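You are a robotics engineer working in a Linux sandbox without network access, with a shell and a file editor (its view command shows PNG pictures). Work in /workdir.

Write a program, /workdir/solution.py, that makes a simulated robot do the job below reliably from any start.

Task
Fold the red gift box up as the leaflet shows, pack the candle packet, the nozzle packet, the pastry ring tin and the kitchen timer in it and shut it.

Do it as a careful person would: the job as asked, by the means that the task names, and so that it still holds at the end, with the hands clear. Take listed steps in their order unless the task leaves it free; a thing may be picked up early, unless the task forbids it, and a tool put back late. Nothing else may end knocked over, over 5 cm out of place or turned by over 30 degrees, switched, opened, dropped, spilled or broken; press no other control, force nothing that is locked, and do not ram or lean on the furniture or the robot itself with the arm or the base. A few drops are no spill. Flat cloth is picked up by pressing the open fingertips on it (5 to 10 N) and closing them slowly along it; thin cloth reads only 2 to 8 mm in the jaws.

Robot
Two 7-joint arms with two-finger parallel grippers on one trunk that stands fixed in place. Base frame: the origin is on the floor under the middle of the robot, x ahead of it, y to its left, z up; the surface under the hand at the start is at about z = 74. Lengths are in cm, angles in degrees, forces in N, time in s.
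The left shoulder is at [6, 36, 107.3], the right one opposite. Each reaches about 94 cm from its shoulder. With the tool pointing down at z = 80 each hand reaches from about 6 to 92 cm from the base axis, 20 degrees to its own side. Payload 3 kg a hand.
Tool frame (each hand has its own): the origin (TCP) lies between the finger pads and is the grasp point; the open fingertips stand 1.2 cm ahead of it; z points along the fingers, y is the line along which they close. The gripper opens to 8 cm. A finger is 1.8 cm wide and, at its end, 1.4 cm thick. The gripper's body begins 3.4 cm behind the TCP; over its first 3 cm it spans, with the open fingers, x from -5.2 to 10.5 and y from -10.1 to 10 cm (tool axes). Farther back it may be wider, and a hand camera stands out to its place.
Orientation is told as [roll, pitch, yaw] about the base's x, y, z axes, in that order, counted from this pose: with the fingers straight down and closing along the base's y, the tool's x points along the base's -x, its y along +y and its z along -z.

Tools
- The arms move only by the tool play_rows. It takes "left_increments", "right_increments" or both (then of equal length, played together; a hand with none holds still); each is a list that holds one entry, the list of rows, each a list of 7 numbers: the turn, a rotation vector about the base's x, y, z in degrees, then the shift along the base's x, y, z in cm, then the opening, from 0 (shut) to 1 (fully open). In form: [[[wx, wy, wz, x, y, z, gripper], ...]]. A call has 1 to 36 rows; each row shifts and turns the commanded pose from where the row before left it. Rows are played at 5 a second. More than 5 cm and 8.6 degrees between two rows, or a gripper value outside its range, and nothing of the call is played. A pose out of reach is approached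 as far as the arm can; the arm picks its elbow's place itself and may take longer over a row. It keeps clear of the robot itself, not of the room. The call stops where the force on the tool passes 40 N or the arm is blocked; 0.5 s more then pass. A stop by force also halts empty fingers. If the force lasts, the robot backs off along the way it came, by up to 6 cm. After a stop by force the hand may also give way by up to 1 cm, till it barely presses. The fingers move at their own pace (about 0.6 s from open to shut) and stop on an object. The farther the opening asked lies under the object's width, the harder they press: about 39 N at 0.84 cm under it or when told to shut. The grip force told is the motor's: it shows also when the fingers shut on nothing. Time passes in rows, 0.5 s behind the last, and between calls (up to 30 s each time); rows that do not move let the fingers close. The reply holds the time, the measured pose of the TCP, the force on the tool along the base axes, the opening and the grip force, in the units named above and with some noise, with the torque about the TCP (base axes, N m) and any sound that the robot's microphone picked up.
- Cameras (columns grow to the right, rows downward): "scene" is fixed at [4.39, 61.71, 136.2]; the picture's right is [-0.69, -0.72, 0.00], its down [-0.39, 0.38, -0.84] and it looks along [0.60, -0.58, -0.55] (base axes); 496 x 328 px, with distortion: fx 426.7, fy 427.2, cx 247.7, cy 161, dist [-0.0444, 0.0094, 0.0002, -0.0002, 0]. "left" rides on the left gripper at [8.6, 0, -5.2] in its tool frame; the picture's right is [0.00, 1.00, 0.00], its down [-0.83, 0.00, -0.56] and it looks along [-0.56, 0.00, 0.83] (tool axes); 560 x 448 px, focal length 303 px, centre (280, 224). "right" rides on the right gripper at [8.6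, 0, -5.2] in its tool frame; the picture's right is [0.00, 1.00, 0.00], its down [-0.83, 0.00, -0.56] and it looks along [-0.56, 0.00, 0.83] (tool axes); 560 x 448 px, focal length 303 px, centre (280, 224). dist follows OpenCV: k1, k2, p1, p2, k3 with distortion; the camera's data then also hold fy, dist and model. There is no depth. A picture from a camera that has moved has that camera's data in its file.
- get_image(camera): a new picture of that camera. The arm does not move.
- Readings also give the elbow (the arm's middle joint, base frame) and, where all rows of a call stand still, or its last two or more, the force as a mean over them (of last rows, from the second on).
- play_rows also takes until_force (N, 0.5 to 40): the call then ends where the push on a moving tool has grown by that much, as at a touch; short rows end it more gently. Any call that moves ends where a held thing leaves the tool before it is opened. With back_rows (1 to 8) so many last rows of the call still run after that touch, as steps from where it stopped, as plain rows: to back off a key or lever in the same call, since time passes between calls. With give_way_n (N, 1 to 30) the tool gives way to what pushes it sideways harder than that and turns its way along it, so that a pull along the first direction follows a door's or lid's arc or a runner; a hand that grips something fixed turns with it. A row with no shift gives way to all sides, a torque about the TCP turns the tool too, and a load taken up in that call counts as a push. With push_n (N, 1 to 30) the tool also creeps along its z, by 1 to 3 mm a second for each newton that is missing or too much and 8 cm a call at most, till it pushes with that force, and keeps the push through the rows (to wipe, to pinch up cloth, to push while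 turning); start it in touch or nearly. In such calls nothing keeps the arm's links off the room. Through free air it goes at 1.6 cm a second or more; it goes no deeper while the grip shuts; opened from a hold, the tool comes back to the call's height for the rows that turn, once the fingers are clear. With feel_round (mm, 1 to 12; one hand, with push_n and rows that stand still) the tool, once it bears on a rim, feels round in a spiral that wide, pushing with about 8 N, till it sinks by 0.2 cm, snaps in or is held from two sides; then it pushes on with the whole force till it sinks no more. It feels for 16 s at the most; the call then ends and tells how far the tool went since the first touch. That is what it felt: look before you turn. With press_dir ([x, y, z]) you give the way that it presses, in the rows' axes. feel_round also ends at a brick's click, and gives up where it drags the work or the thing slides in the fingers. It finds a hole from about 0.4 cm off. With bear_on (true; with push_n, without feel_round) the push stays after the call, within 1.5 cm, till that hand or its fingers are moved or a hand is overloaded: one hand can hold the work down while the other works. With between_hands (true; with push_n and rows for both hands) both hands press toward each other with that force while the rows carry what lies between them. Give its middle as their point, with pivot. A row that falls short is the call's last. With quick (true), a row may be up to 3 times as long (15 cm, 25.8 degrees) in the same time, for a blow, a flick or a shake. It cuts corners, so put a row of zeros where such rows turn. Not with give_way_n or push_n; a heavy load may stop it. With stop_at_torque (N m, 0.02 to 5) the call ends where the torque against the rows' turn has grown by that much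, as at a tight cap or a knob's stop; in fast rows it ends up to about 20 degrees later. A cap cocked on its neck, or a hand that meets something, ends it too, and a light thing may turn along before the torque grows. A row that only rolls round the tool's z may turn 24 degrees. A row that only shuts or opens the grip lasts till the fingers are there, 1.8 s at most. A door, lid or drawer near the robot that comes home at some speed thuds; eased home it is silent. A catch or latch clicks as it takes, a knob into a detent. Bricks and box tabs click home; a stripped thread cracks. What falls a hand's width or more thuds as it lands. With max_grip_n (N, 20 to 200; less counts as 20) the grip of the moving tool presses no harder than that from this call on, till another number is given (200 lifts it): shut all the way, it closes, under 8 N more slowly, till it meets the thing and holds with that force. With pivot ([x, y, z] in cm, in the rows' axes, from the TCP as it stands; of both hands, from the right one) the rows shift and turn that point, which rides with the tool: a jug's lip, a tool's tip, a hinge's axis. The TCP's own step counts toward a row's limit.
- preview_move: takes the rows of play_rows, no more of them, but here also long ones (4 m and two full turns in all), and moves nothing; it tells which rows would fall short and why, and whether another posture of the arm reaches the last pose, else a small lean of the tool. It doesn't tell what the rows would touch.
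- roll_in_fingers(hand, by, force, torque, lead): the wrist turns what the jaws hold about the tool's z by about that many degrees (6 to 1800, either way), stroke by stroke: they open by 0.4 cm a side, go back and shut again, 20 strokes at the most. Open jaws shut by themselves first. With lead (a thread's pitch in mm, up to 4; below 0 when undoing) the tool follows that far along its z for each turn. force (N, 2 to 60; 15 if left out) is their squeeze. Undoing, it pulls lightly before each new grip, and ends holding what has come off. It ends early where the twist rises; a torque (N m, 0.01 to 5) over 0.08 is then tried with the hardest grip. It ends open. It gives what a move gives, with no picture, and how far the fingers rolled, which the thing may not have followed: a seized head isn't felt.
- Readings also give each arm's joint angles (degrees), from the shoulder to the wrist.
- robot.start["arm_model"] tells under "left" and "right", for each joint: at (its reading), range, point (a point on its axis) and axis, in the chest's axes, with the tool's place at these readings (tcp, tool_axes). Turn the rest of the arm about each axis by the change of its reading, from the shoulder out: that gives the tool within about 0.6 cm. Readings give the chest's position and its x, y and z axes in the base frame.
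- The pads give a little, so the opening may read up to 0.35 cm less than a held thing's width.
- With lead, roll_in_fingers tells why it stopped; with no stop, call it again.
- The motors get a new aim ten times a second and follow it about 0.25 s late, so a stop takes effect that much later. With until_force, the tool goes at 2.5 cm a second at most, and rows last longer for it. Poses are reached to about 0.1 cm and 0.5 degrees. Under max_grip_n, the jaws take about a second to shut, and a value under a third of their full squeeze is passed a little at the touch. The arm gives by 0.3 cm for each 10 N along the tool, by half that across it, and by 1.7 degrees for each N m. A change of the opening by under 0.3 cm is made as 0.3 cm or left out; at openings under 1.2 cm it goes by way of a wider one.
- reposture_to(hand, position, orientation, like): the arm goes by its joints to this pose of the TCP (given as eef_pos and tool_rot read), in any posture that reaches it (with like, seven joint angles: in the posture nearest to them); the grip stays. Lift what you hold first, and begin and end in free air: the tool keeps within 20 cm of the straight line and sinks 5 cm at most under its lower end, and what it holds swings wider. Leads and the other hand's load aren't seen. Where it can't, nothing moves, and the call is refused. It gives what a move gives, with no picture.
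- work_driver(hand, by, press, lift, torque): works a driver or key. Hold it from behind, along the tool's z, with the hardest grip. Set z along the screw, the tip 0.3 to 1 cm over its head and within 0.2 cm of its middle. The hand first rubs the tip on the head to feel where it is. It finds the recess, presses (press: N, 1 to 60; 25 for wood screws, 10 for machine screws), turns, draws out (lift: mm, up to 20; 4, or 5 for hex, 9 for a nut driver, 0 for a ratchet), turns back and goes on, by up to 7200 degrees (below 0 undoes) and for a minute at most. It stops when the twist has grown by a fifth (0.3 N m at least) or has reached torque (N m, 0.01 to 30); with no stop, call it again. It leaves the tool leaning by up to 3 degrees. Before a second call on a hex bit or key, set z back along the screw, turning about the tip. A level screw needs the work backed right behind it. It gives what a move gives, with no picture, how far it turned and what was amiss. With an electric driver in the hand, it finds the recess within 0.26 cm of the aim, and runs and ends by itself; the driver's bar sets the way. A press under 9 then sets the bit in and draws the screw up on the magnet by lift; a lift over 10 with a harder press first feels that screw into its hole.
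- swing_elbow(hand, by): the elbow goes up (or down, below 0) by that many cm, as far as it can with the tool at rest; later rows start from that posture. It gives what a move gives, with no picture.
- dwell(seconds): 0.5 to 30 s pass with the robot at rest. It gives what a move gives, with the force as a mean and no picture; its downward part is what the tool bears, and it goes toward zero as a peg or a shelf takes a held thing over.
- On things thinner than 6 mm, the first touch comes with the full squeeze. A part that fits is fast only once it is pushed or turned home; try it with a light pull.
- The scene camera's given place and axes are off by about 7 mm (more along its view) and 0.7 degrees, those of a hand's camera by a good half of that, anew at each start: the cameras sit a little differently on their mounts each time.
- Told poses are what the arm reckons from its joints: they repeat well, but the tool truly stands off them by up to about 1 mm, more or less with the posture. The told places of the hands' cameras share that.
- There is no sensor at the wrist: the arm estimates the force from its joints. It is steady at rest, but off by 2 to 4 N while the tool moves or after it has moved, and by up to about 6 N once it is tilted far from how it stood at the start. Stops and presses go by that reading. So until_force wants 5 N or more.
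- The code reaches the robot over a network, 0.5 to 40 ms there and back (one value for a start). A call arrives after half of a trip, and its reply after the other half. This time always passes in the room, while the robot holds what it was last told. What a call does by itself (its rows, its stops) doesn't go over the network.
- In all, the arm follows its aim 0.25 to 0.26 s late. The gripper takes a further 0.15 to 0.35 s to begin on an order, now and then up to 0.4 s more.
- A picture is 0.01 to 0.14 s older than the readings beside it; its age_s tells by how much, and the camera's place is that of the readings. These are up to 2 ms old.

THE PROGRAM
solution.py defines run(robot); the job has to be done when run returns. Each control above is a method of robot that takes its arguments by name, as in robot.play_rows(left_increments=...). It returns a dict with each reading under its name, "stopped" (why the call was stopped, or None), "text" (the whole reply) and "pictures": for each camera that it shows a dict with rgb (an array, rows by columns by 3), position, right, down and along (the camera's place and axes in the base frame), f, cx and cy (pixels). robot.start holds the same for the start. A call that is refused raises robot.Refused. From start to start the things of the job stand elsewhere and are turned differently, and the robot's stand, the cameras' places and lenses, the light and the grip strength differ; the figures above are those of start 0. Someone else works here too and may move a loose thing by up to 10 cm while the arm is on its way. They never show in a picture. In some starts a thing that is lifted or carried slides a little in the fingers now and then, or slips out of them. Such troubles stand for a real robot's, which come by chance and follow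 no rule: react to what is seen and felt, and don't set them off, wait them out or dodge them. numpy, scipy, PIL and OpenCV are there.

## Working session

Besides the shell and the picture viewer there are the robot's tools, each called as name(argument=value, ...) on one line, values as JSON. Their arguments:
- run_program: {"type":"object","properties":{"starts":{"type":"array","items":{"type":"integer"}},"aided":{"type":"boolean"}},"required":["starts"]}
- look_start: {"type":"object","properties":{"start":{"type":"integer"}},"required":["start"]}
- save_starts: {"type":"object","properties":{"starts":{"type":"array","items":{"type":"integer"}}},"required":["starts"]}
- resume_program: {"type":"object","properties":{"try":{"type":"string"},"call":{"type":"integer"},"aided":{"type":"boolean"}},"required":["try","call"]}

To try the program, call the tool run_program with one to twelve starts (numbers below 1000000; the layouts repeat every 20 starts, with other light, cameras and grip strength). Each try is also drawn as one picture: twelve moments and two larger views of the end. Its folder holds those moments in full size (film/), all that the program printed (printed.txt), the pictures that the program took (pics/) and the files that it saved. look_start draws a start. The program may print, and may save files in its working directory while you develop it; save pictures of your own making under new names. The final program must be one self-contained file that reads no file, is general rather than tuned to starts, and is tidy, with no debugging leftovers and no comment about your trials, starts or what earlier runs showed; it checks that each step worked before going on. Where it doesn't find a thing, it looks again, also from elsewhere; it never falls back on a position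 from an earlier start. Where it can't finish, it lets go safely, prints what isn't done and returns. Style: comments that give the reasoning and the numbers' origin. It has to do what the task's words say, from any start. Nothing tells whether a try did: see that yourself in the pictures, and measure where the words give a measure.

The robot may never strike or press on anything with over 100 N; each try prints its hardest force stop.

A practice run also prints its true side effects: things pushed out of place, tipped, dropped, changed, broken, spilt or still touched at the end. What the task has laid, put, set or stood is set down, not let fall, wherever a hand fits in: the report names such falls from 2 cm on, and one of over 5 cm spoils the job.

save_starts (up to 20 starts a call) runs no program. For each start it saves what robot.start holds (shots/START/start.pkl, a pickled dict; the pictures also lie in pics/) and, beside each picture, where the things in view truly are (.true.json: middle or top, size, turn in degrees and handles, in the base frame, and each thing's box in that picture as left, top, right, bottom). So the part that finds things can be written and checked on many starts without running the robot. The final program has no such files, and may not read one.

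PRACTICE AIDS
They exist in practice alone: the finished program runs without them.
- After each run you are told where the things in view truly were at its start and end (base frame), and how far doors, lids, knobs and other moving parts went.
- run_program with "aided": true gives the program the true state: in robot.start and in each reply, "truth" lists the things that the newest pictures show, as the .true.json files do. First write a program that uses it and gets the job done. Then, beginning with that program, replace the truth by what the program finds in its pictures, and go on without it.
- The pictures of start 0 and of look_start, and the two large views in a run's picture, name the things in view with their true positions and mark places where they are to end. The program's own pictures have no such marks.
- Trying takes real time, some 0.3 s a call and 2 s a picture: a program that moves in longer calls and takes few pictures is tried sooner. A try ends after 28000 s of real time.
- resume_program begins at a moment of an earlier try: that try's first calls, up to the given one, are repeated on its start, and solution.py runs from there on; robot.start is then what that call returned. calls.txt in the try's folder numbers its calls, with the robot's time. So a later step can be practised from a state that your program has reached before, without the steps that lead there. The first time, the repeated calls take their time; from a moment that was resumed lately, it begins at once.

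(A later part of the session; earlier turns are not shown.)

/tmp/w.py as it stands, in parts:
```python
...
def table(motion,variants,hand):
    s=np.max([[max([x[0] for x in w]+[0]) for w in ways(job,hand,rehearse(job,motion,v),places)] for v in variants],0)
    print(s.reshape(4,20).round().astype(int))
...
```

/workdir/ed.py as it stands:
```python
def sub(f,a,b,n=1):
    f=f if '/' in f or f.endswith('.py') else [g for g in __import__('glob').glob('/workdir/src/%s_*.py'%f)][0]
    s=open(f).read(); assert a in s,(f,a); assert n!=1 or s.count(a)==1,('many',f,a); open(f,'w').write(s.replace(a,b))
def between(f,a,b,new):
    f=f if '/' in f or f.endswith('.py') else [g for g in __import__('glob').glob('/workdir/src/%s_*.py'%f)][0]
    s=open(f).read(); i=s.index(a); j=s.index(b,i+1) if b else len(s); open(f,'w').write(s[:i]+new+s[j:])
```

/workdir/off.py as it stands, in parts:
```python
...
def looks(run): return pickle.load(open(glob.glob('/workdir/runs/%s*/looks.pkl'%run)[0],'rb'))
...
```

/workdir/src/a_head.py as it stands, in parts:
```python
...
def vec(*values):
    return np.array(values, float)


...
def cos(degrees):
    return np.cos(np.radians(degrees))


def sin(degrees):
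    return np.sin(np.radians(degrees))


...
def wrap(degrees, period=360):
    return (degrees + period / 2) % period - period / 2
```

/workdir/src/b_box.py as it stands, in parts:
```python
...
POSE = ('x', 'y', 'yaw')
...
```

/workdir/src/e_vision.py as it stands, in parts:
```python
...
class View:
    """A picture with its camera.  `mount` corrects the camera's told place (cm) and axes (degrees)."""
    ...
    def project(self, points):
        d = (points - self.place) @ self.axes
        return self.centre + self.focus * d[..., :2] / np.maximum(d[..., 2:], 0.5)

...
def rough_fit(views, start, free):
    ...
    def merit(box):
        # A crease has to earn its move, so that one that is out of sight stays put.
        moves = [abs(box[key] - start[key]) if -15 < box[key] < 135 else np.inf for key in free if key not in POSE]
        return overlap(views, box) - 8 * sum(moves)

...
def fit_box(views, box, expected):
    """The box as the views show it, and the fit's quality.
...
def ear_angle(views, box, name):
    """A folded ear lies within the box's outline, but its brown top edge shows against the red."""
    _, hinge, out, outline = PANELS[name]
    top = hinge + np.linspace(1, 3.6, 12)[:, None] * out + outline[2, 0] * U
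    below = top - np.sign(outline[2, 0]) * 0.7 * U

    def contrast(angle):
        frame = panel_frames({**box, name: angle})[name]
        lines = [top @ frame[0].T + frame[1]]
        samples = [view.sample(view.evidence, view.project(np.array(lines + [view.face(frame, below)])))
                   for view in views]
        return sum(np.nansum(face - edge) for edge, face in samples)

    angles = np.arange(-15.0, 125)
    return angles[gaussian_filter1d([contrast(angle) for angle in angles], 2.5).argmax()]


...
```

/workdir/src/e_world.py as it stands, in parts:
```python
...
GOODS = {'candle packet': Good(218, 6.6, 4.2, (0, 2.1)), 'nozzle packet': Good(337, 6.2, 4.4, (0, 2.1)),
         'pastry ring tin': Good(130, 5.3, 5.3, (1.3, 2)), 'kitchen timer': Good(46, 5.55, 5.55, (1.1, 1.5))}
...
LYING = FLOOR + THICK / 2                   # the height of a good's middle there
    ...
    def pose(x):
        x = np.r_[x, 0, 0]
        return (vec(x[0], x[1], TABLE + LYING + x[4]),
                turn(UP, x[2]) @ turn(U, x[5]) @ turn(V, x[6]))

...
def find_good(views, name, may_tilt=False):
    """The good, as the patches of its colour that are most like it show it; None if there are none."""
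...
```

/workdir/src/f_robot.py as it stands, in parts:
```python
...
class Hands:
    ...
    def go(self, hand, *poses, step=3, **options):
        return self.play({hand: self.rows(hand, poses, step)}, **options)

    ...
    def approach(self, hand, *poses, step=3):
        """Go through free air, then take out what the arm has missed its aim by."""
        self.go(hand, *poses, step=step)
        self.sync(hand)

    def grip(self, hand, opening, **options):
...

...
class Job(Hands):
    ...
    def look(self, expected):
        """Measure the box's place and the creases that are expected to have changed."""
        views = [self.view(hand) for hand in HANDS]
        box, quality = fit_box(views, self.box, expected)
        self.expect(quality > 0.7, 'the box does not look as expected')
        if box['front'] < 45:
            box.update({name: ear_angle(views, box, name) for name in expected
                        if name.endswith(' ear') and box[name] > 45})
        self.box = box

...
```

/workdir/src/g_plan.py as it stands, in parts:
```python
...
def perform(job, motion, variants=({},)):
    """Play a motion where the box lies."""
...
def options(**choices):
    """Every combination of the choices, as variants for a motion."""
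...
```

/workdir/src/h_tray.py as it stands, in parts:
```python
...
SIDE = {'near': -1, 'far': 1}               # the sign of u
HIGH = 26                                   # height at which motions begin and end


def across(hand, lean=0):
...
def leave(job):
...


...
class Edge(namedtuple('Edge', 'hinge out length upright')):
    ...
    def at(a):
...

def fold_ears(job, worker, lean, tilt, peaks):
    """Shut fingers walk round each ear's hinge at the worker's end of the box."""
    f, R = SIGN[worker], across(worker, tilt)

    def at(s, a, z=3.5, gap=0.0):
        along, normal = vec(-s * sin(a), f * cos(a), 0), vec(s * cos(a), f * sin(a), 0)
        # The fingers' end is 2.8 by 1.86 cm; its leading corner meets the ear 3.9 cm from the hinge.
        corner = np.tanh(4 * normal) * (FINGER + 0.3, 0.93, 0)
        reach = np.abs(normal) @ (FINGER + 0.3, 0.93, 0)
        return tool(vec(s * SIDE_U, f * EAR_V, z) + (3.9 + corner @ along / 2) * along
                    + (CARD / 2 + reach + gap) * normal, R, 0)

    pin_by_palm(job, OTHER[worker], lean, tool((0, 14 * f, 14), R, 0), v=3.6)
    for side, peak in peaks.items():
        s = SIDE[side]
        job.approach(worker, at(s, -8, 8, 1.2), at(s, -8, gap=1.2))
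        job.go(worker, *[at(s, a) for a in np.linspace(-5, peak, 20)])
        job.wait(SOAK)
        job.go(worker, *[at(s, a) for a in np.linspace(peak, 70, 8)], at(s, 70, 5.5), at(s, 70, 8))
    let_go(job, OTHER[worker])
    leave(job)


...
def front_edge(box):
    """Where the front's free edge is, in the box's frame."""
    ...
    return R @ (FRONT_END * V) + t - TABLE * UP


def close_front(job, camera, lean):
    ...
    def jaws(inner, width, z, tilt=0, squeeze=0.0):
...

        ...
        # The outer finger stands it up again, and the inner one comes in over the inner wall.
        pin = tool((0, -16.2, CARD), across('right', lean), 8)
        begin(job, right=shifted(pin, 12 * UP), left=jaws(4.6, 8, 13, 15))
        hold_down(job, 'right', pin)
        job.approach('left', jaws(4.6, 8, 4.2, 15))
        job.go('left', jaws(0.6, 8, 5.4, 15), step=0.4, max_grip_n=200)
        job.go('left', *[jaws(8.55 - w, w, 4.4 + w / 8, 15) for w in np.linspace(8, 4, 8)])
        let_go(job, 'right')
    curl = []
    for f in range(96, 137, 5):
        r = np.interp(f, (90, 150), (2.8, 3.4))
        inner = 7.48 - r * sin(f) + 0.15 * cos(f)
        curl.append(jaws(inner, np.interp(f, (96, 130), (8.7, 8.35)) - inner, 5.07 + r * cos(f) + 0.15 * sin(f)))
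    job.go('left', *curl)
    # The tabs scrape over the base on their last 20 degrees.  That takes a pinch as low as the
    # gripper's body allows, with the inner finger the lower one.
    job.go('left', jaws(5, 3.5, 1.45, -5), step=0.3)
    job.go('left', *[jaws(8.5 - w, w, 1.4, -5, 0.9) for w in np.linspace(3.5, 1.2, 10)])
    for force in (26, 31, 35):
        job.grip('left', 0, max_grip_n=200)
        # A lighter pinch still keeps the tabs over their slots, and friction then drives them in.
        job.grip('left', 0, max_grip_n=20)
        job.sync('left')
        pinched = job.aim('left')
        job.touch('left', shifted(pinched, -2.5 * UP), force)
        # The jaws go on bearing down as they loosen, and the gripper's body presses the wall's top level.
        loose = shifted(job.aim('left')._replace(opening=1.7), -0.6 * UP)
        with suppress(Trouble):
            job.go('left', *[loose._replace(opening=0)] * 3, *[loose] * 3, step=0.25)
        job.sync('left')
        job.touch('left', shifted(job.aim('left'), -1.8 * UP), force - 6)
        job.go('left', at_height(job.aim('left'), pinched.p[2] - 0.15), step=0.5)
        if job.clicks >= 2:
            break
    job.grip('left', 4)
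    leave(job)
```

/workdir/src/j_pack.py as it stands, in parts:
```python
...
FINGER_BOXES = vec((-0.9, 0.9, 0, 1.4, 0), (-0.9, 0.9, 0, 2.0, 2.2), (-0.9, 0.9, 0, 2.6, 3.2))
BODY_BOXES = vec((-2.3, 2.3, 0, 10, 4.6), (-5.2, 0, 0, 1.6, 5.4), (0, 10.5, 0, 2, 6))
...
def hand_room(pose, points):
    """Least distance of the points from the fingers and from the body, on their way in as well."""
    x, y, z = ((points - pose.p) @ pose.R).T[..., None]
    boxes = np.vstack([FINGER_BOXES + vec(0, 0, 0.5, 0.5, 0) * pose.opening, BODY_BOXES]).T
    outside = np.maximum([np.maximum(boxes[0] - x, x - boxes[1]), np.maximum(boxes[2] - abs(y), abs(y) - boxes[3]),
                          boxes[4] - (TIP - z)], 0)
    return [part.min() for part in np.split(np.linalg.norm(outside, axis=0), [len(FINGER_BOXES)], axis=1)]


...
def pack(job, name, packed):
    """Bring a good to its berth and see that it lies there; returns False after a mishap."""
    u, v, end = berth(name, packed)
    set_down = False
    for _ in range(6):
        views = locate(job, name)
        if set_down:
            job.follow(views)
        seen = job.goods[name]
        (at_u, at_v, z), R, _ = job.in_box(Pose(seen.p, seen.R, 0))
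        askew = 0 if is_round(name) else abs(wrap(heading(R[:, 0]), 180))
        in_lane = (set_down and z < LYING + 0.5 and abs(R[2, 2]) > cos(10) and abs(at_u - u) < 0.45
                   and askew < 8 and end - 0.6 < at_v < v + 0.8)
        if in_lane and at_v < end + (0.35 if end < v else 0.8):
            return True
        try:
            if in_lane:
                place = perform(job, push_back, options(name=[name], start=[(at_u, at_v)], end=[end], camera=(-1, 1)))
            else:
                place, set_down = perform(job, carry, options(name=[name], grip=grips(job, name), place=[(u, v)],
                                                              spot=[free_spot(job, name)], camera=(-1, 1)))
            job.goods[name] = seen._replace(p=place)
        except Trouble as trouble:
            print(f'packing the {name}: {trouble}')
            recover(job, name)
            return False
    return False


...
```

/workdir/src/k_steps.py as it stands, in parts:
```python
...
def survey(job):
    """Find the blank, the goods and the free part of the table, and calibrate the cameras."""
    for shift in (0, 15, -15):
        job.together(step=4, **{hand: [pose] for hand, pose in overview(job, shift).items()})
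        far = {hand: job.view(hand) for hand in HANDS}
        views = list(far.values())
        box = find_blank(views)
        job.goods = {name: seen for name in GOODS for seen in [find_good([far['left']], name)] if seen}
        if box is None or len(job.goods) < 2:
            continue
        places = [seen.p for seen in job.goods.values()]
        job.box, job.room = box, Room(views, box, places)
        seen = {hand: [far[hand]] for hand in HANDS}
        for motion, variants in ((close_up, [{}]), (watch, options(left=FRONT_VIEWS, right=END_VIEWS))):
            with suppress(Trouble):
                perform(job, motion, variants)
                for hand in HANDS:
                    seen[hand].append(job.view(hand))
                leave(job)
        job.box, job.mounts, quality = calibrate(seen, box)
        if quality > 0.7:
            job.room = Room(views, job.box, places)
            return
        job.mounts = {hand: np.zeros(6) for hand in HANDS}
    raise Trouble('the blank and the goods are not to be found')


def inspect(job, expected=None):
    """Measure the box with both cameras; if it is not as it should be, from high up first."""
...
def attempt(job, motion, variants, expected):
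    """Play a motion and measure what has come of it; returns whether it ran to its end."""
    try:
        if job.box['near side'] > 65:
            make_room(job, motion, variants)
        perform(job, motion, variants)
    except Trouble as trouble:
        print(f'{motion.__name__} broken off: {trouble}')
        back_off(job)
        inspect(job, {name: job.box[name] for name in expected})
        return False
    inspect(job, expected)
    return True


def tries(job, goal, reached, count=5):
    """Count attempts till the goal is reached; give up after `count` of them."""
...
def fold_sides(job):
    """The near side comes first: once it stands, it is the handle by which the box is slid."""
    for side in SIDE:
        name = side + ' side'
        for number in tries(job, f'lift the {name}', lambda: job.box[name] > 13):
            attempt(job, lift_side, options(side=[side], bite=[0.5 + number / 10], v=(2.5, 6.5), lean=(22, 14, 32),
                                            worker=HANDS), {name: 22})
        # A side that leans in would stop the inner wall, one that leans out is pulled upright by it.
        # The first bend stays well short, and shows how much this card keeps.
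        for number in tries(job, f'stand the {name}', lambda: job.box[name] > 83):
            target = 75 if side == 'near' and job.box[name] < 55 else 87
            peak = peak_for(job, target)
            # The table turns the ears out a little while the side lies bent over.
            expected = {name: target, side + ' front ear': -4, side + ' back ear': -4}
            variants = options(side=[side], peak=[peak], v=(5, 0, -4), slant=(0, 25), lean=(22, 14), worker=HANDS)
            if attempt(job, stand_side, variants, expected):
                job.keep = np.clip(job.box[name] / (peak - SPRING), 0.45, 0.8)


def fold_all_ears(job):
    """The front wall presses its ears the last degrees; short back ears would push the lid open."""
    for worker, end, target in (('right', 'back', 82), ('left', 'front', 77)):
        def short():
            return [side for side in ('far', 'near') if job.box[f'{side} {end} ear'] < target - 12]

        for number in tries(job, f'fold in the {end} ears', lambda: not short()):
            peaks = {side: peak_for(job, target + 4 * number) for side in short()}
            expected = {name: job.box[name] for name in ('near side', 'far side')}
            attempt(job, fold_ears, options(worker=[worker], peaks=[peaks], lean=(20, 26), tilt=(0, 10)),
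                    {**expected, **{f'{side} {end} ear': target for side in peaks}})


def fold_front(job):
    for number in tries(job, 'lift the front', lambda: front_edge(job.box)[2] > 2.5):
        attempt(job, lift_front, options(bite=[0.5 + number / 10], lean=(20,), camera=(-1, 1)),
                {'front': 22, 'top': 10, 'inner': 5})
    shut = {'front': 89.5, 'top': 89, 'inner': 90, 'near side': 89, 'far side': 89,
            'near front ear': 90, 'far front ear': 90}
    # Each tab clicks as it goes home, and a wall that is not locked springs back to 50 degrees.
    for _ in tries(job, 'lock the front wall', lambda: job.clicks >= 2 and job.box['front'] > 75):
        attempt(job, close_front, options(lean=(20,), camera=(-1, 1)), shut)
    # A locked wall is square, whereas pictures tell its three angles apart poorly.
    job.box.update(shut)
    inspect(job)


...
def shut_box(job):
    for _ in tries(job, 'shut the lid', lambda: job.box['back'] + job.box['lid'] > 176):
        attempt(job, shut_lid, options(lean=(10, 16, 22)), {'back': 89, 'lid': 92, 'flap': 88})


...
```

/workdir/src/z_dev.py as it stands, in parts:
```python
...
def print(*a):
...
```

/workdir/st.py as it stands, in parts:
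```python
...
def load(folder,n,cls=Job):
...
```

```bash
cd /workdir && awk '/#582 t1056 carry/{f=1} /shut the box/{f=0} f' runs/078_start27/log.txt | cut -c1-170; sed -n '/^def corners/,/^class Room/p' src/e_world.py
```

```text
#582 t1056 carry  score 4.0 [ 47.1 -21.9   1.3] name=pastry ring tin camera=-1 (5.3, np.True_)
  #611 locate pastry miss 0.26 err [-0.22  0.1   0.1 ] yaw 0 tilt 0/0 at [ 3.61 -0.88  1.4 ]
  #611 pack q0.88 err [-0.09 -0.13 -0.02] to=89.0/85.1 in=90.0/94.0 ba=32.2/29.1 fl=48.7/52.1
  #621 locate candle miss 0.05 err [-0.12 -0.02  0.  ] yaw 1 tilt 0/0 at [-5.2  39.44  1.4 ]
#621 t1122 carry  score 4.0 [ 47.4 -17.4  -4. ] name=candle packet camera=-1 (4.2, np.True_)
  #641 locate candle miss 0.09 err [-0.03 -0.09  0.1 ] yaw -0 tilt 0/0 at [-2.94 -1.57  1.4 ]
  #641 pack q0.82 err [-0.09  0.    0.06] to=89.0/85.1 in=90.0/94.0 ba=34.6/29.1 fl=48.7/52.1
#641 t1157 push_back  score 4.0 [ 47.4 -17.4  -3.9] name=candle packet end=-5.15 camera=-1 
  #655 locate candle miss 0.09 err [ 0.   -0.11  0.1 ] yaw -0 tilt 0/0 at [-3.15 -5.34  1.4 ]
  #655 pack q0.83 err [-0.04 -0.14 -0.17] to=89.0/85.1 in=90.0/94.0 fl=48.7/52.1
  #662 locate nozzle miss 0.06 err [-0.03 -0.08  0.  ] yaw 0 tilt 0/0 at [ 6.97 48.9   1.4 ]
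#662 t1190 carry  score 4.0 [ 47.4 -17.1  -4.2] name=nozzle packet camera=-1 (4.4, np.True_)
   #672 stopped in row 18 (left hand): the held thing left the tool; the commanded pose is now the measured one
packing the nozzle packet: stopped in row 18 (left hand): the held thing left the tool; the commanded pose is now the measured one
  #682 inspect q0.94 err [-0.01 -0.01 -0.44] to=89.1/85.1 in=90.0/94.0
  #694 locate nozzle miss 0.08 err [-0.09  0.    0.4 ] yaw -1 tilt 0/0 at [ 2.24 16.63  1.4 ]
#694 t1239 carry  score 4.0 [ 47.4 -17.   -4.4] name=nozzle packet camera=-1 (4.4, np.True_)
  #714 locate nozzle miss 0.09 err [-0.05 -0.05  0.1 ] yaw -0 tilt 0/0 at [3.29 2.22 1.4 ]
  #714 pack q0.96 err [-0.01  0.01 -0.36] to=89.1/85.1 in=90.0/94.0
  #721 locate kitche miss 0.03 err [-0.06  0.03  0.  ] yaw -0 tilt 0/0 at [-0.48 51.73  1.4 ]
#721 t1278 carry  score 4.0 [ 47.4 -17.1  -4.4] name=kitchen timer camera=-1 (5.55, np.True_)
  #740 locate kitche miss 0.03 err [-0.02 -0.04  0.  ] yaw 0 tilt 0/0 at [-3.44  1.59  1.4 ]
  #740 pack q0.90 err [-0.01  0.04 -0.32] to=89.1/85.1 in=90.0/94.0
  #755 inspect q0.95 err [ 0.01  0.09 -0.38] to=89.1/85.1 in=90.0/94.0
def corners(name, p, R, band=(0, THICK)):
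    """A good's outline at two heights above its underside, the upper one first."""
    good = GOODS[name]
    shape = COMPASS if is_round(name) else np.array([(1, 1), (-1, 1), (-1, -1), (1, -1)])
    outline = shape * (good.length / 2, good.width / 2)
    return np.vstack([np.c_[outline, np.full(len(shape), z - THICK / 2)] for z in band[::-1]]) @ R.T + p


def patches(view, name):
    """For each patch of the good's colour and about its size: its place and its extent in pixels."""
    hue, saturation, value = cv2.cvtColor(view.rgb, cv2.COLOR_RGB2HSV).transpose(2, 0, 1)
    # The higher saturation parts a good from a tinted table; the lower one takes in a lamp's glare.
    for least in (0.3, 0.12):
        mask = ((np.abs(wrap(hue - GOODS[name].hue)) < 13) & (saturation > least) & (value > 30)).astype(np.uint8)
        mask = cv2.morphologyEx(cv2.medianBlur(mask, 3), cv2.MORPH_CLOSE, np.ones((5, 5), np.uint8))
        for contour in cv2.findContours(mask, cv2.RETR_EXTERNAL, cv2.CHAIN_APPROX_NONE)[0]:
            pixels = contour[:, 0].astype(float)
            middle = view.on_plane(pixels.mean(0), TABLE + LYING)
            scale = ((middle - view.place) @ view.axes[:, 2]) / view.focus
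            whole = pixels.min() > 0 and np.all(pixels.max(0) < np.subtract(mask.shape[::-1], 1))
            if whole and 2.5 < np.ptp(pixels, axis=0).max() * scale < 12 and cv2.contourArea(contour) * scale ** 2 > 3:
                yield middle, (pixels @ COMPASS.T).max(0) + 0.5


def fit_good(name, outlines, middle, tilts=((),)):
    """The pose that fits the good to its patch's extent in each view: level, or from these tilts on.

    The unknowns are x, y, yaw, the patch's bleed in pixels, the rise over the floor and two tilts.
    """
    def pose(x):
        x = np.r_[x, 0, 0]
        return (vec(x[0], x[1], TABLE + LYING + x[4]),
                turn(UP, x[2]) @ turn(U, x[5]) @ turn(V, x[6]))

    def misses(x):
        p, R = pose(x)
        points = corners(name, p, R, GOODS[name].band)
        sunk = min(corners(name, p, R)[:, 2].min() - TABLE + 0.1, 0)        # nothing lies below the table top
        return np.concatenate([((view.project(points) @ COMPASS.T).max(0) + x[3] - extent)
                               * ((p - view.place) @ view.axes[:, 2]) / view.focus for view, extent in outlines]
                              + [(0.1 * x[3], (0.1 if len(outlines) > 1 else 5) * x[4], 3 * sunk)])

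    yaws = (0, 90) if is_round(name) else (0, 45, 90, 135)
    best = min((least_squares(misses, (*middle[:2], yaw, 0, 0, *tilt), x_scale='jac', max_nfev=25)
                for yaw, tilt in product(yaws, tilts)), key=lambda fit: fit.cost)
    return Sighting(*pose(best.x), np.sqrt(np.mean(best.fun ** 2)))


def find_good(views, name, may_tilt=False):
    """The good, as the patches of its colour that are most like it show it; None if there are none."""
    choices = [([(view, extent) for view, (_, extent) in zip(views, choice)], choice[0][0])
               for choice in product(*(patches(view, name) for view in views))
               if np.ptp([middle for middle, _ in choice], axis=0).max() < 5]
    if not choices:
        return None
    seen, choice = min(((fit_good(name, *choice), choice) for choice in choices), key=lambda fit: fit[0].miss)
    # A level good fits to about 0.04 cm.  After a slip it may lean on something or stand on edge.
    if may_tilt:
        tilted = fit_good(name, *choice, tilts=((30, 0), (-30, 0), (0, 30), (0, -30), (80, 0), (-80, 0), (0, 80)))
        if tilted.miss < min(0.65 * seen.miss, seen.miss - 0.025):
            seen = tilted
    # Heights are only good to half a centimetre, so a low good is taken to lie on the floor.
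    if seen.p[2] < TABLE + LYING + 0.5 and seen.R[2, 2] > cos(6):
        seen = seen._replace(p=vec(*seen.p[:2], TABLE + LYING))
    return seen if seen.miss < 0.9 else None


def leaflet_heights(cells, taken):
    """The leaflet stands on 42 by 19 cm and leans back from its front edge, to a height of 27 cm.

    It is placed by its front and left edges, which the cameras see best: taken inside, bare outside.
    """
    edges = np.array([-k * V for k in range(1, 42, 2)] + [k * U for k in range(1, 19, 2)])
    bands = np.array([[edges + side * k * (U - V) for k in (1, 2.5, 4)] for side in (1, -1)])

    def contrast(placing):
        corner, yaw = placing
        at = np.moveaxis(bands @ turn(UP, yaw).T + corner - cells[0, 0], -1, 0)[:2]
        inside, outside = map_coordinates(taken * 1.0, at, order=1, cval=0.5)
        return inside.sum() - outside.sum()

    outline = cells[taken & ~binary_erosion(taken, border_value=1)]
    corner, yaw = max(product(outline, range(-30, 31, 2)), key=contrast, default=(-99 * U, 0))
    behind, left, _ = np.moveaxis((cells - corner) @ turn(UP, yaw), -1, 0)
    return np.clip(1.4 * behind, 1, 27) * (abs(behind - 10) < 11) * (abs(left + 21) < 22)


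class Room:
```

```bash
cd /workdir && cat > v_tin.py <<'EOF'
exec(open('/workdir/st.py').read())
def views(e): return [View(dict(a[0],rgb=cv2.imdecode(a[0]['rgb'],1)),a[1],a[2]) for a in e['views']]
ims=[]
for folder,ns in (('078_start27',(535,549)),('078_start39',(598,))):
  for e in pickle.load(open('runs/%s/goods.pkl'%folder,'rb')):
    if e['n'] in ns and len(e['views'])==2:
        for v in views(e):
            im=np.clip(v.rgb,0,255).astype(np.uint8); c=v.project(np.array(e['truth']['centre'],float)).astype(int)
            hue,sat,val=cv2.cvtColor(v.rgb,cv2.COLOR_RGB2HSV).transpose(2,0,1)
            im2=im.copy()
            for least,col in ((0.3,(255,255,0)),(0.12,(0,255,255))):
                mask=((np.abs(wrap(hue-GOODS[e['name']].hue))<13)&(sat>least)&(val>30)).astype(np.uint8)
                mask=cv2.morphologyEx(cv2.medianBlur(mask,3),cv2.MORPH_CLOSE,np.ones((5,5),np.uint8))
                cv2.drawContours(im2,cv2.findContours(mask,cv2.RETR_EXTERNAL,cv2.CHAIN_APPROX_NONE)[0],-1,col,1)
            cr=lambda im: cv2.resize(cv2.copyMakeBorder(im,60,60,60,60,0)[c[1]:c[1]+120,c[0]:c[0]+120],(240,240),interpolation=cv2.INTER_NEAREST)
            ims.append(np.vstack([cr(im),cr(im2)]))
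cv2.imwrite('/tmp/tin.png',np.hstack(ims)[...,::-1])
EOF
python v_tin.py
```

```text
(no output)
```

View /tmp/tin.png

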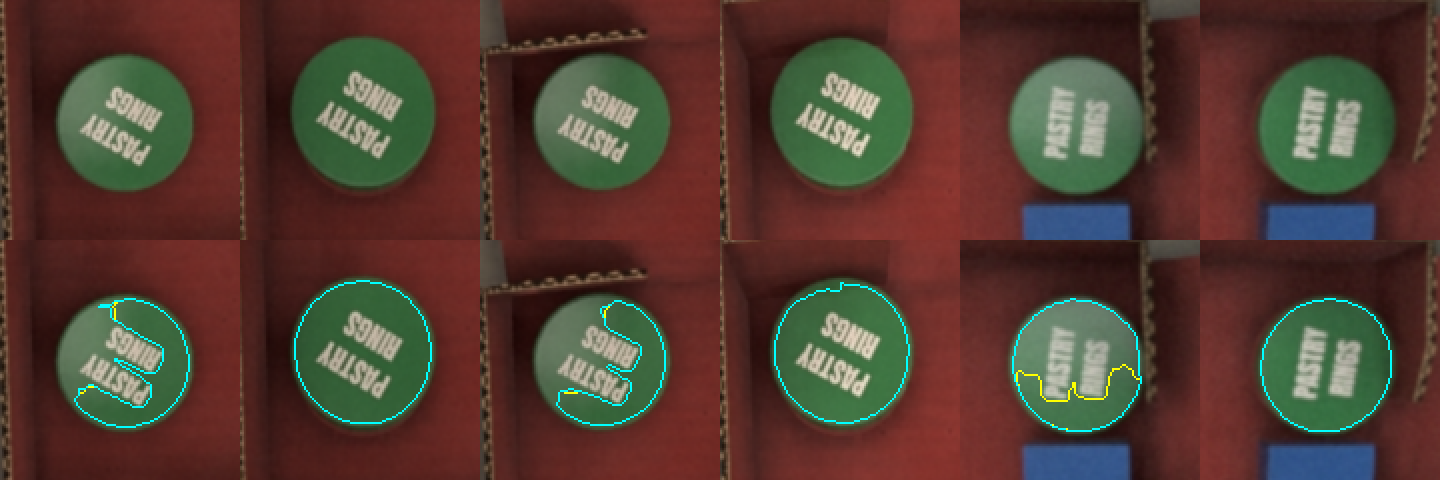

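```bash
cd /workdir && cat > /tmp/e1.py <<'EOF'
from ed import *
sub('/workdir/src/e_world.py','''    # The higher saturation parts a good from a tinted table; the lower one takes in a lamp's glare.
    for least in (0.3, 0.12):
        mask = ((np.abs(wrap(hue - GOODS[name].hue)) < 13) & (saturation > least) & (value > 30)).astype(np.uint8)
''','''    # The strict mask parts a good from a tinted table.  The loose one takes in a lamp's glare, which
    # pales the colour and shifts its hue the more the paler it is.
    for least, shift in ((0.3, 13), (0.12, np.interp(saturation, (0.2, 0.4), (40, 13)))):
        mask = ((np.abs(wrap(hue - GOODS[name].hue)) < shift) & (saturation > least) & (value > 30)).astype(np.uint8)
''')
EOF
cat > v_goods.py <<'EOF'
exec(open('/workdir/st.py').read())
from multiprocessing import Pool
def views(e): return [View(dict(a[0],rgb=cv2.imdecode(a[0]['rgb'],1)),a[1],a[2]) for a in e['views']]
def one(f):
    out=[]
    try: L=pickle.load(open(f,'rb'))
    except Exception: return out
    for e in L:
        if not e['truth'] or e['truth']['n']<e['n']-2: continue
        two=len(e['views'])==2; s=find_good(views(e),e['name'],two)
        out.append((f[5:16],e['n'],e['name'][:6],two,None if s is None else s.miss,None if s is None else s.p-e['truth']['centre'],None if s is None else np.degrees(np.arccos(min(1,abs(s.R[2,2]))))))
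    return out
if __name__=='__main__':
    R=sum(Pool(4).map(one,sorted(glob.glob('runs/07[458]_*/goods.pkl'))),[])
    np.set_printoptions(precision=2)
    for two in (True,False):
        r=[x for x in R if x[3]==two]; ok=[x for x in r if x[4] is not None]
        print('two' if two else 'one',len(r),'none',len(r)-len(ok),'miss pct',np.percentile([x[4] for x in ok],(50,90,98,100)),'xy',np.percentile([np.hypot(*x[5][:2]) for x in ok],(50,90,98,100)))
        for x in r:
            if x[4] is None or x[4]>(.15 if two else .3) or np.hypot(*x[5][:2])>.4 or abs(x[5][2])>.45 or x[6]>1: print('  ',x[0],x[1],x[2],x[4] and round(x[4],2),x[5],x[6] and round(x[6]))
EOF
nproc; python v_goods.py; PYTHONPATH=. python /tmp/e1.py; echo NEW; python v_goods.py
```

```text
2
two 276 none 37 miss pct [0.05 0.09 0.13 0.27] xy [0.1  0.19 0.23 0.26]
   074_start0/ 522 kitche None None None
   074_start0/ 532 kitche None None None
   074_start0/ 542 kitche None None None
   074_start0/ 554 kitche None None None
   074_start11 721 nozzle None None None
   074_start11 862 nozzle None None None
   074_start11 962 nozzle None None None
   074_start11 1062 nozzle None None None
   074_start11 1072 nozzle None None None
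   074_start11 1184 nozzle None None None
   074_start14 679 nozzle None None None
   074_start14 691 nozzle None None None
   074_start14 728 nozzle None None None
   074_start14 740 nozzle None None None
   074_start14 776 nozzle None None None
   074_start14 788 nozzle None None None
   074_start14 824 nozzle None None None
   074_start14 836 nozzle None None None
   074_start14 916 nozzle None None None
   074_start14 928 nozzle None None None
   074_start14 1008 nozzle None None None
   074_start14 1020 nozzle None None None
   074_start14 1101 nozzle None None None
   074_start14 1113 nozzle None None None
   074_start17 581 nozzle None None None
   074_start17 591 nozzle None None None
   074_start17 685 nozzle None None None
   074_start17 695 nozzle None None None
   074_start17 764 nozzle None None None
   074_start17 822 nozzle None None None
   074_start17 832 nozzle None None None
   074_start17 942 nozzle None None None
   074_start17 952 nozzle None None None
   074_start17 1063 nozzle None None None
   074_start17 1073 nozzle None None None
   074_start17 1180 nozzle None None None
   074_start17 1190 nozzle None None None
   074_start2/ 515 pastry 0.15 [-0.05  0.06  0.1 ] 0.0
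   078_start27 535 pastry 0.17 [-0.18  0.02  0.1 ] 0.0
   078_start27 549 pastry 0.27 [-0.22  0.13  0.65] 0.0
   078_start27 582 pastry 0.25 [-0.21  0.11  0.1 ] 0
   078_start27 611 pastry 0.26 [-0.22  0.1   0.1 ] 0
   078_start39 659 pastry 0.04 [-0.02  0.13  0.17] 11
   078_start39 704 pastry 0.04 [-0.06  0.17  0.15] 13
   078_start39 725 pastry 0.04 [-0.01  0.12  0.17] 12
   078_start39 771 pastry 0.04 [-0.01  0.08  0.12] 12
   078_start39 791 pastry 0.03 [0.   0.06 0.23] 17
one 80 none 0 miss pct [0.05 0.09 0.1  0.18] xy [0.12 0.24 0.46 0.73]
   074_start14 641 nozzle 0.18 [0.08 0.53 0.  ] 0.0
   075_start33 610 nozzle 0.08 [-0.03 -0.73 -0.6 ] 0.0
   078_start39 797 pastry 0.11 [-0.07 -0.4  -0.4 ] 0.0
NEW
two 276 none 37 miss pct [0.04 0.08 0.1  0.1 ] xy [0.1  0.18 0.22 0.26]
   074_start0/ 522 kitche None None None
   074_start0/ 532 kitche None None None
   074_start0/ 542 kitche None None None
   074_start0/ 554 kitche None None None
   074_start11 721 nozzle None None None
   074_start11 862 nozzle None None None
   074_start11 962 nozzle None None None
   074_start11 1062 nozzle None None None
   074_start11 1072 nozzle None None None
   074_start11 1184 nozzle None None None
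   074_start14 679 nozzle None None None
   074_start14 691 nozzle None None None
   074_start14 728 nozzle None None None
   074_start14 740 nozzle None None None
   074_start14 776 nozzle None None None
   074_start14 788 nozzle None None None
   074_start14 824 nozzle None None None
   074_start14 836 nozzle None None None
   074_start14 916 nozzle None None None
   074_start14 928 nozzle None None None
   074_start14 1008 nozzle None None None
   074_start14 1020 nozzle None None None
   074_start14 1101 nozzle None None None
   074_start14 1113 nozzle None None None
   074_start17 581 nozzle None None None
   074_start17 591 nozzle None None None
   074_start17 685 nozzle None None None
   074_start17 695 nozzle None None None
   074_start17 764 nozzle None None None
   074_start17 822 nozzle None None None
   074_start17 832 nozzle None None None
   074_start17 942 nozzle None None None
   074_start17 952 nozzle None None None
   074_start17 1063 nozzle None None None
   074_start17 1073 nozzle None None None
   074_start17 1180 nozzle None None None
   074_start17 1190 nozzle None None None
   078_start39 659 pastry 0.05 [-0.02  0.14  0.22] 12
   078_start39 704 pastry 0.04 [-0.08  0.18  0.18] 13
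   078_start39 725 pastry 0.05 [-0.01  0.12  0.16] 13
   078_start39 771 pastry 0.05 [-0.01  0.09  0.15] 13
   078_start39 791 pastry 0.03 [0.   0.06 0.23] 17
   078_start52 641 pastry 0.03 [0.1  0.24 0.2 ] 9
one 80 none 0 miss pct [0.04 0.09 0.09 0.11] xy [0.12 0.23 0.39 0.78]
   075_start33 610 nozzle 0.08 [-0.02 -0.78 -0.6 ] 0.0
   078_start39 797 pastry 0.11 [-0.07 -0.4  -0.4 ] 0.0
```

```bash
cd /workdir && cat > t_sides.py <<'EOF'
import re,glob
for f in sorted(glob.glob('runs/07[458]_*/log.txt')):
    L=open(f).read().split('\n'); out=[]
    for i,l in enumerate(L):
        m=re.search(r'stand_side +score \S+ \[\s*(\S+)\s+(\S+)\s+(\S+)\s*\] side=(\w+) peak=(\S+) .*worker=(\w+)',l)
        if m:
            for n in L[i+1:i+8]:
                r=re.search(r'inspect.* %sS=(\S+)/(\S+)'%m[4][0].upper(),n)
                if r: out.append('%s%s x%.0f %.0f->%.1f (%.3f)'%(m[4][0],m[6][0].upper(),float(m[1]),float(m[5]),float(r[2]),float(r[2])/(float(m[5])-6))); break
    print(f[5:16],' | '.join(out))
EOF
grep -m2 "stand_side  score" runs/078_start29/log.txt; python - <<'EOF'
import re
l='#47 t68 stand_side  score 4.0 [ 43.2 -17.1  -1. ] side=near peak=131.0 v=5 slant=0 lean=22 worker=left '
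print(re.search(r'stand_side +score \S+ \[\s*(\S+)\s+(\S+)\s+(\S+?)\s*\] side=(\w+) peak=(\S+) .*worker=(\w+)',l))
EOF
sed -i 's/r=re.search(r.inspect.\* %sS=/r=re.search(r'"'"'inspect.*[] ]%sS=/' t_sides.py; sed -i 's/%m\[4\]\[0\].upper()/%m[4][0].upper()/' t_sides.py; grep -n "r=re" t_sides.py; python t_sides.py
```

```text
#48 t66 stand_side  score 4.0 [ 51.4 -20.4  -5.3] side=near peak=131.0 v=5 slant=0 lean=22 worker=left 
#70 t102 stand_side  score 4.0 [ 51.4 -20.4  -5.3] side=near peak=149.46 v=5 slant=0 lean=22 worker=left 
<re.Match object; span=(8, 102), match='stand_side  score 4.0 [ 43.2 -17.1  -1. ] side=ne>
8:                r=re.search(r'inspect.*[] ]%sS=(\S+)/(\S+)'%m[4][0].upper(),n)
074_start0/ 
074_start11 
074_start14 
074_start17 
074_start2/ 
074_start3/ 
075_start21 
075_start24 
075_start25 
075_start26 
075_start28 
075_start30 
075_start32 
075_start33 
075_start35 
075_start36 
078_start27 
078_start29 
078_start31 
078_start37 
078_start38 
078_start39 
078_start43 
078_start52 
```

```bash
cd /workdir && sed -i 's/L\[i+1:i+8\]/L[i+1:i+60]/' t_sides.py && python t_sides.py
```

```text
074_start0/ 
074_start11 
074_start14 
074_start17 
074_start2/ 
074_start3/ 
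075_start21 
075_start24 
075_start25 
075_start26 
075_start28 
075_start30 
075_start32 
075_start33 
075_start35 
075_start36 
078_start27 nR x51 131->73.8 (0.590) | nR x51 153->86.1 (0.584) | fR x51 155->85.1 (0.571)
078_start29 nL x51 131->75.6 (0.605) | nL x51 149->85.0 (0.592) | fR x51 153->83.3 (0.567) | fR x51 160->88.5 (0.574)
078_start31 nR x55 131->73.4 (0.587) | nR x56 154->86.0 (0.581) | fR x47 156->85.1 (0.566)
078_start37 nL x52 131->73.8 (0.590) | nR x55 153->85.7 (0.583) | fR x49 155->85.0 (0.571)
078_start38 nL x43 131->73.9 (0.591) | nL x43 153->85.6 (0.582) | fL x43 155->83.4 (0.558)
078_start39 nL x54 131->74.0 (0.592) | nL x54 153->85.6 (0.582) | fL x54 156->79.1 (0.528) | fR x52 166->89.8 (0.561)
078_start43 nL x59 131->73.8 (0.590) | nL x59 153->85.2 (0.580) | fR x55 156->84.6 (0.564)
078_start52 nL x59 131->73.7 (0.590) | nL x58 153->85.3 (0.579) | fR x58 156->84.4 (0.562)
```

```bash
cd /workdir && cat > /tmp/e2.py <<'EOF'
from ed import *
V='/workdir/src/e_vision.py'
sub(V,"if -15 < box[key] < 135","if -30 < box[key] < 135")
sub(V,"angles = np.arange(-15.0, 125)","angles = np.arange(-35.0, 125)")
sub('f','''        if box['front'] < 45:
            box.update({name: ear_angle(views, box, name) for name in expected
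                        if name.endswith(' ear') and box[name] > 45})
''','''        if box['front'] < 15:
            box.update({name: ear_angle(views, box, name) for name in expected
                        if name.endswith(' ear') and max(box[name], expected[name]) > 10})
''')
# ears: set out behind the ear as it really stands
sub('h','''        s = SIDE[side]
        job.approach(worker, at(s, -8, 8, 1.2), at(s, -8, gap=1.2))
        job.go(worker, *[at(s, a) for a in np.linspace(-5, peak, 20)])
''','''        s, start = SIDE[side], min(job.box[f'{side} {end} ear'], -8)
        job.approach(worker, at(s, start, 8, 1.2), at(s, start, gap=1.2))
        job.go(worker, *[at(s, a) for a in np.linspace(start + 3, peak, 20)])
''')
sub('h',"def fold_ears(job, worker, lean, tilt, peaks):\n    \"\"\"Shut fingers walk round each ear's hinge at the worker's end of the box.\"\"\"\n",
 "def fold_ears(job, end, lean, tilt, peaks):\n    \"\"\"Shut fingers walk round the hinge of each ear at one end of the box.\"\"\"\n    worker = 'left' if end == 'front' else 'right'\n")
sub('k',"for worker, end, target in (('right', 'back', 82), ('left', 'front', 77)):","for end, target in (('back', 82), ('front', 77)):")
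sub('k',"options(worker=[worker], peaks=[peaks], lean=(20, 26), tilt=(0, 10))","options(end=[end], peaks=[peaks], lean=(20, 26), tilt=(0, 10))")
sub('k','''        # A side that leans in would stop the inner wall, one that leans out is pulled upright by it.
''','''        # A side that leans out by over 10 degrees lifts its ear into the way of the front wall's top.
''')
sub('k',"job.box[name] < 55 else 87","job.box[name] < 55 else 89")
sub('k',"options(lean=(10, 16, 22))","options(lean=(10, 14))")
# front: release that cannot lift the box; what to expect follows from the clicks
sub('h','''    curl = []
    for f in range(96, 137, 5):
        r = np.interp(f, (90, 150), (2.8, 3.4))
        inner = 7.48 - r * sin(f) + 0.15 * cos(f)
        curl.append(jaws(inner, np.interp(f, (96, 130), (8.7, 8.35)) - inner, 5.07 + r * cos(f) + 0.15 * sin(f)))
    job.go('left', *curl)
    # The tabs scrape over the base on their last 20 degrees.  That takes a pinch as low as the
    # gripper's body allows, with the inner finger the lower one.
    job.go('left', jaws(5, 3.5, 1.45, -5), step=0.3)
    job.go('left', *[jaws(8.5 - w, w, 1.4, -5, 0.9) for w in np.linspace(3.5, 1.2, 10)])
    for force in (26, 31, 35):
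''','''    curl = []
    for f in range(96, 137, 5):
        r = np.interp(f, (90, 150), (2.8, 3.4))
        inner = 7.48 - r * sin(f) + 0.15 * cos(f)
        curl.append(jaws(inner, np.interp(f, (96, 130), (8.7, 8.35)) - inner, 5.07 + r * cos(f) + 0.15 * sin(f)))
    try:
        job.go('left', *curl)
        # The tabs scrape over the base on their last 20 degrees.  That takes a pinch as low as the
        # gripper's body allows, with the inner finger the lower one.
        job.go('left', jaws(5, 3.5, 1.45, -5), step=0.3)
        job.go('left', *[jaws(8.5 - w, w, 1.4, -5, 0.9) for w in np.linspace(3.5, 1.2, 10)])
        press_tabs(job)
    finally:
        # A wall that has not locked spreads to 4.7 cm, and in narrower jaws it would lift the box along.
        job.go('left', *[jaws(4.9, 8, 2.2, -5)] * 2, jaws(4.9, 8, 9), step=0.3)
    leave(job)
    return {} if job.clicks else SPRUNG


def press_tabs(job):
    """Drive the pinched inner wall down, harder each time, till both tabs have clicked."""
    for force in (26, 31, 35):
''')
sub('h','''        if job.clicks >= 2:
            break
    job.grip('left', 4)
    leave(job)
''','''        if job.clicks >= 2:
            break
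''')
sub('h',"HIGH = 26                                   # height at which motions begin and end\n",
"HIGH = 26                                   # height at which motions begin and end\nSPRUNG = {'front': 50, 'top': 50, 'inner': 62}      # what a front keeps that is folded but not locked\n")
sub('k','''    """Play a motion and measure what has come of it; returns whether it ran to its end."""
''','''    """Play a motion and measure what has come of it; returns whether it ran to its end.

    A motion that knows of angles other than the expected ones returns them.
    """
''')
sub('k',"        perform(job, motion, variants)\n    except Trouble as trouble:","        otherwise = perform(job, motion, variants) or {}\n    except Trouble as trouble:")
sub('k',"    inspect(job, expected)\n    return True","    inspect(job, {**expected, **otherwise})\n    return True")
sub('k','''    for _ in tries(job, 'lock the front wall', lambda: job.clicks >= 2 and job.box['front'] > 75):
        attempt(job, close_front, options(lean=(20,), camera=(-1, 1)), shut)
''','''    for number in tries(job, 'lock the front wall', lambda: job.clicks >= 2 and job.box['front'] > 75):
        attempt(job, close_front, options(lean=(20,), camera=(1, -1) if number % 2 else (-1, 1)), shut)
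''')
# packing
sub('j','''    """Least distance of the points from the fingers and from the body, on their way in as well."""
    x, y, z = ((points - pose.p) @ pose.R).T[..., None]
    boxes = np.vstack([FINGER_BOXES + vec(0, 0, 0.5, 0.5, 0) * pose.opening, BODY_BOXES]).T
''','''    """Least distance of the points from the fingers, and from the body and the space between the jaws.

    A wall between the jaws would be gripped with the good, and the box carried off.
    """
    x, y, z = ((points - pose.p) @ pose.R).T[..., None]
    boxes = np.vstack([FINGER_BOXES + vec(0, 0, 0.5, 0.5, 0) * pose.opening, BODY_BOXES,
                       (-0.9, 0.9, 0, pose.opening / 2, 0.5)]).T
''')
sub('j','''    set_down = False
    for _ in range(6):''','''    set_down = pushed = False
    for _ in range(6):''')
sub('j','''        in_lane = (set_down and z < LYING + 0.5 and abs(R[2, 2]) > cos(10) and abs(at_u - u) < 0.45
                   and askew < 8 and end - 0.6 < at_v < v + 0.8)
''','''        # A good that leans on another is tilted by 18 degrees or more.  One that has been pushed back
        # may have rolled aside along an ear, and no finger fits behind it to set that right.
        slack = 3 if pushed else 1
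        in_lane = (set_down and z < LYING + 0.8 and abs(R[2, 2]) > cos(15) and abs(at_u - u) < 0.45 * slack
                   and askew < 8 * slack and end - 0.9 < at_v < v + 0.8)
''')
sub('j','''end=[end], camera=(-1, 1)))
            else:
''','''end=[end], camera=(-1, 1)))
                pushed = True
            else:
                pushed = False
''')
EOF
PYTHONPATH=. python /tmp/e2.py && python v_ears.py | awk '{for(i=1;i<=NF;i++) if($i=="edge"){d=$(i+1)-$(i+3); if(d>5||d<-5){print;break}}}'; cat > v_front.py <<'EOF'
exec(open('/workdir/st.py').read())
def views(e): return [View(dict(a[0],rgb=cv2.imdecode(a[0]['rgb'],1)),a[1],a[2]) for a in e['views']]
for f in sorted(glob.glob('runs/07*/looks.pkl')):
    try: L=pickle.load(open(f,'rb'))
    except Exception: continue
    for e in L:
        T=e['truth']
        if T and 35<T.get('front',0)<75 and len(e['views'])==2 and 'front' in e['expected']:
            b,q=fit_box(views(e),e['box'],{**e['expected'],**SPRUNG})
            print(f[5:16],e['n'],'q%.2f'%q,*['%s %.0f/%.0f'%(k,b[k],T[k]) for k in e['expected']],vec(*[b[k]-T[k] for k in POSE]),'edge',front_edge(b),front_edge(dict(b,**{k:T[k] for k in SPRUNG})))
EOF
python v_front.py
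```

```text
074_start0/ 281 nf fit 84 edge 57 true 90 | ff fit 84 edge 57 true 90 |
074_start11 279 nf fit 79 edge 11 true 83 | ff fit 77 edge 13 true 83 |
074_start3/ 96 nf fit -0 edge -12 true 0 | nb fit 3 edge -35 true 0 | ff fit 1 edge 4 true 0 | fb fit 1 edge 8 true 0 |
072_start0/ 339 q0.96 front 52/51 top 46/54 inner 62/61 near side 87/87 far side 85/86 near front ear 90/85 far front ear 90/84 [-0.1 -0.1  0. ] edge [0.  6.7 6.3] [0.  6.5 5.8]
072_start0/ 371 q0.97 front 51/51 top 47/50 inner 62/61 near side 87/87 far side 85/86 near front ear 90/85 far front ear 90/84 [-0.1 -0.1  0.2] edge [0.  6.7 6.2] [0.  6.6 6. ]
072_start0/ 401 q0.97 front 51/51 top 43/50 inner 64/61 near side 87/87 far side 85/86 near front ear 90/85 far front ear 90/84 [-0.1 -0.1 -0.4] edge [0.  6.8 6.4] [0.  6.6 6. ]
073_start0/ 376 q0.95 front 53/52 top 38/48 inner 59/56 [-0.1  0.   0.4] edge [0.  7.1 7.1] [0.  6.9 6.6]
074_start11 279 q0.95 front 48/49 top 20/55 inner 65/29 near side 85/86 far side 85/85 near front ear 79/83 far front ear 77/83 [-0.  -0.1 -0.5] edge [0.  8.5 7.9] [0.  8.1 7.9]
074_start11 307 q0.83 front 51/50 top 47/35 inner 60/58 near side 86/86 far side 85/85 near front ear 79/84 far front ear 77/83 [-0.1 -0.1 -0.3] edge [0.  6.8 6.4] [0.  7.7 7.4]
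078_start38 364 q0.75 front 32/50 top 57/37 inner 67/68 near side 88/84 far side 82/83 near front ear 90/83 far front ear 89/81 [-0.1 -0.2  0.4] edge [0.  8.  5.3] [0.  7.  6.5]
078_start38 378 q0.86 front 52/50 top 47/37 inner 61/68 near side 85/84 far side 82/83 near front ear 90/83 far front ear 90/81 [-0.  -0.1  0.3] edge [0.  6.7 6.3] [0.  7.  6.5]
078_start38 391 q0.86 front 52/50 top 45/37 inner 61/68 near side 85/84 far side 83/83 near front ear 90/83 far front ear 90/81 [-0.  -0.1  0.3] edge [0.  6.8 6.5] [0.  7.  6.5]
```

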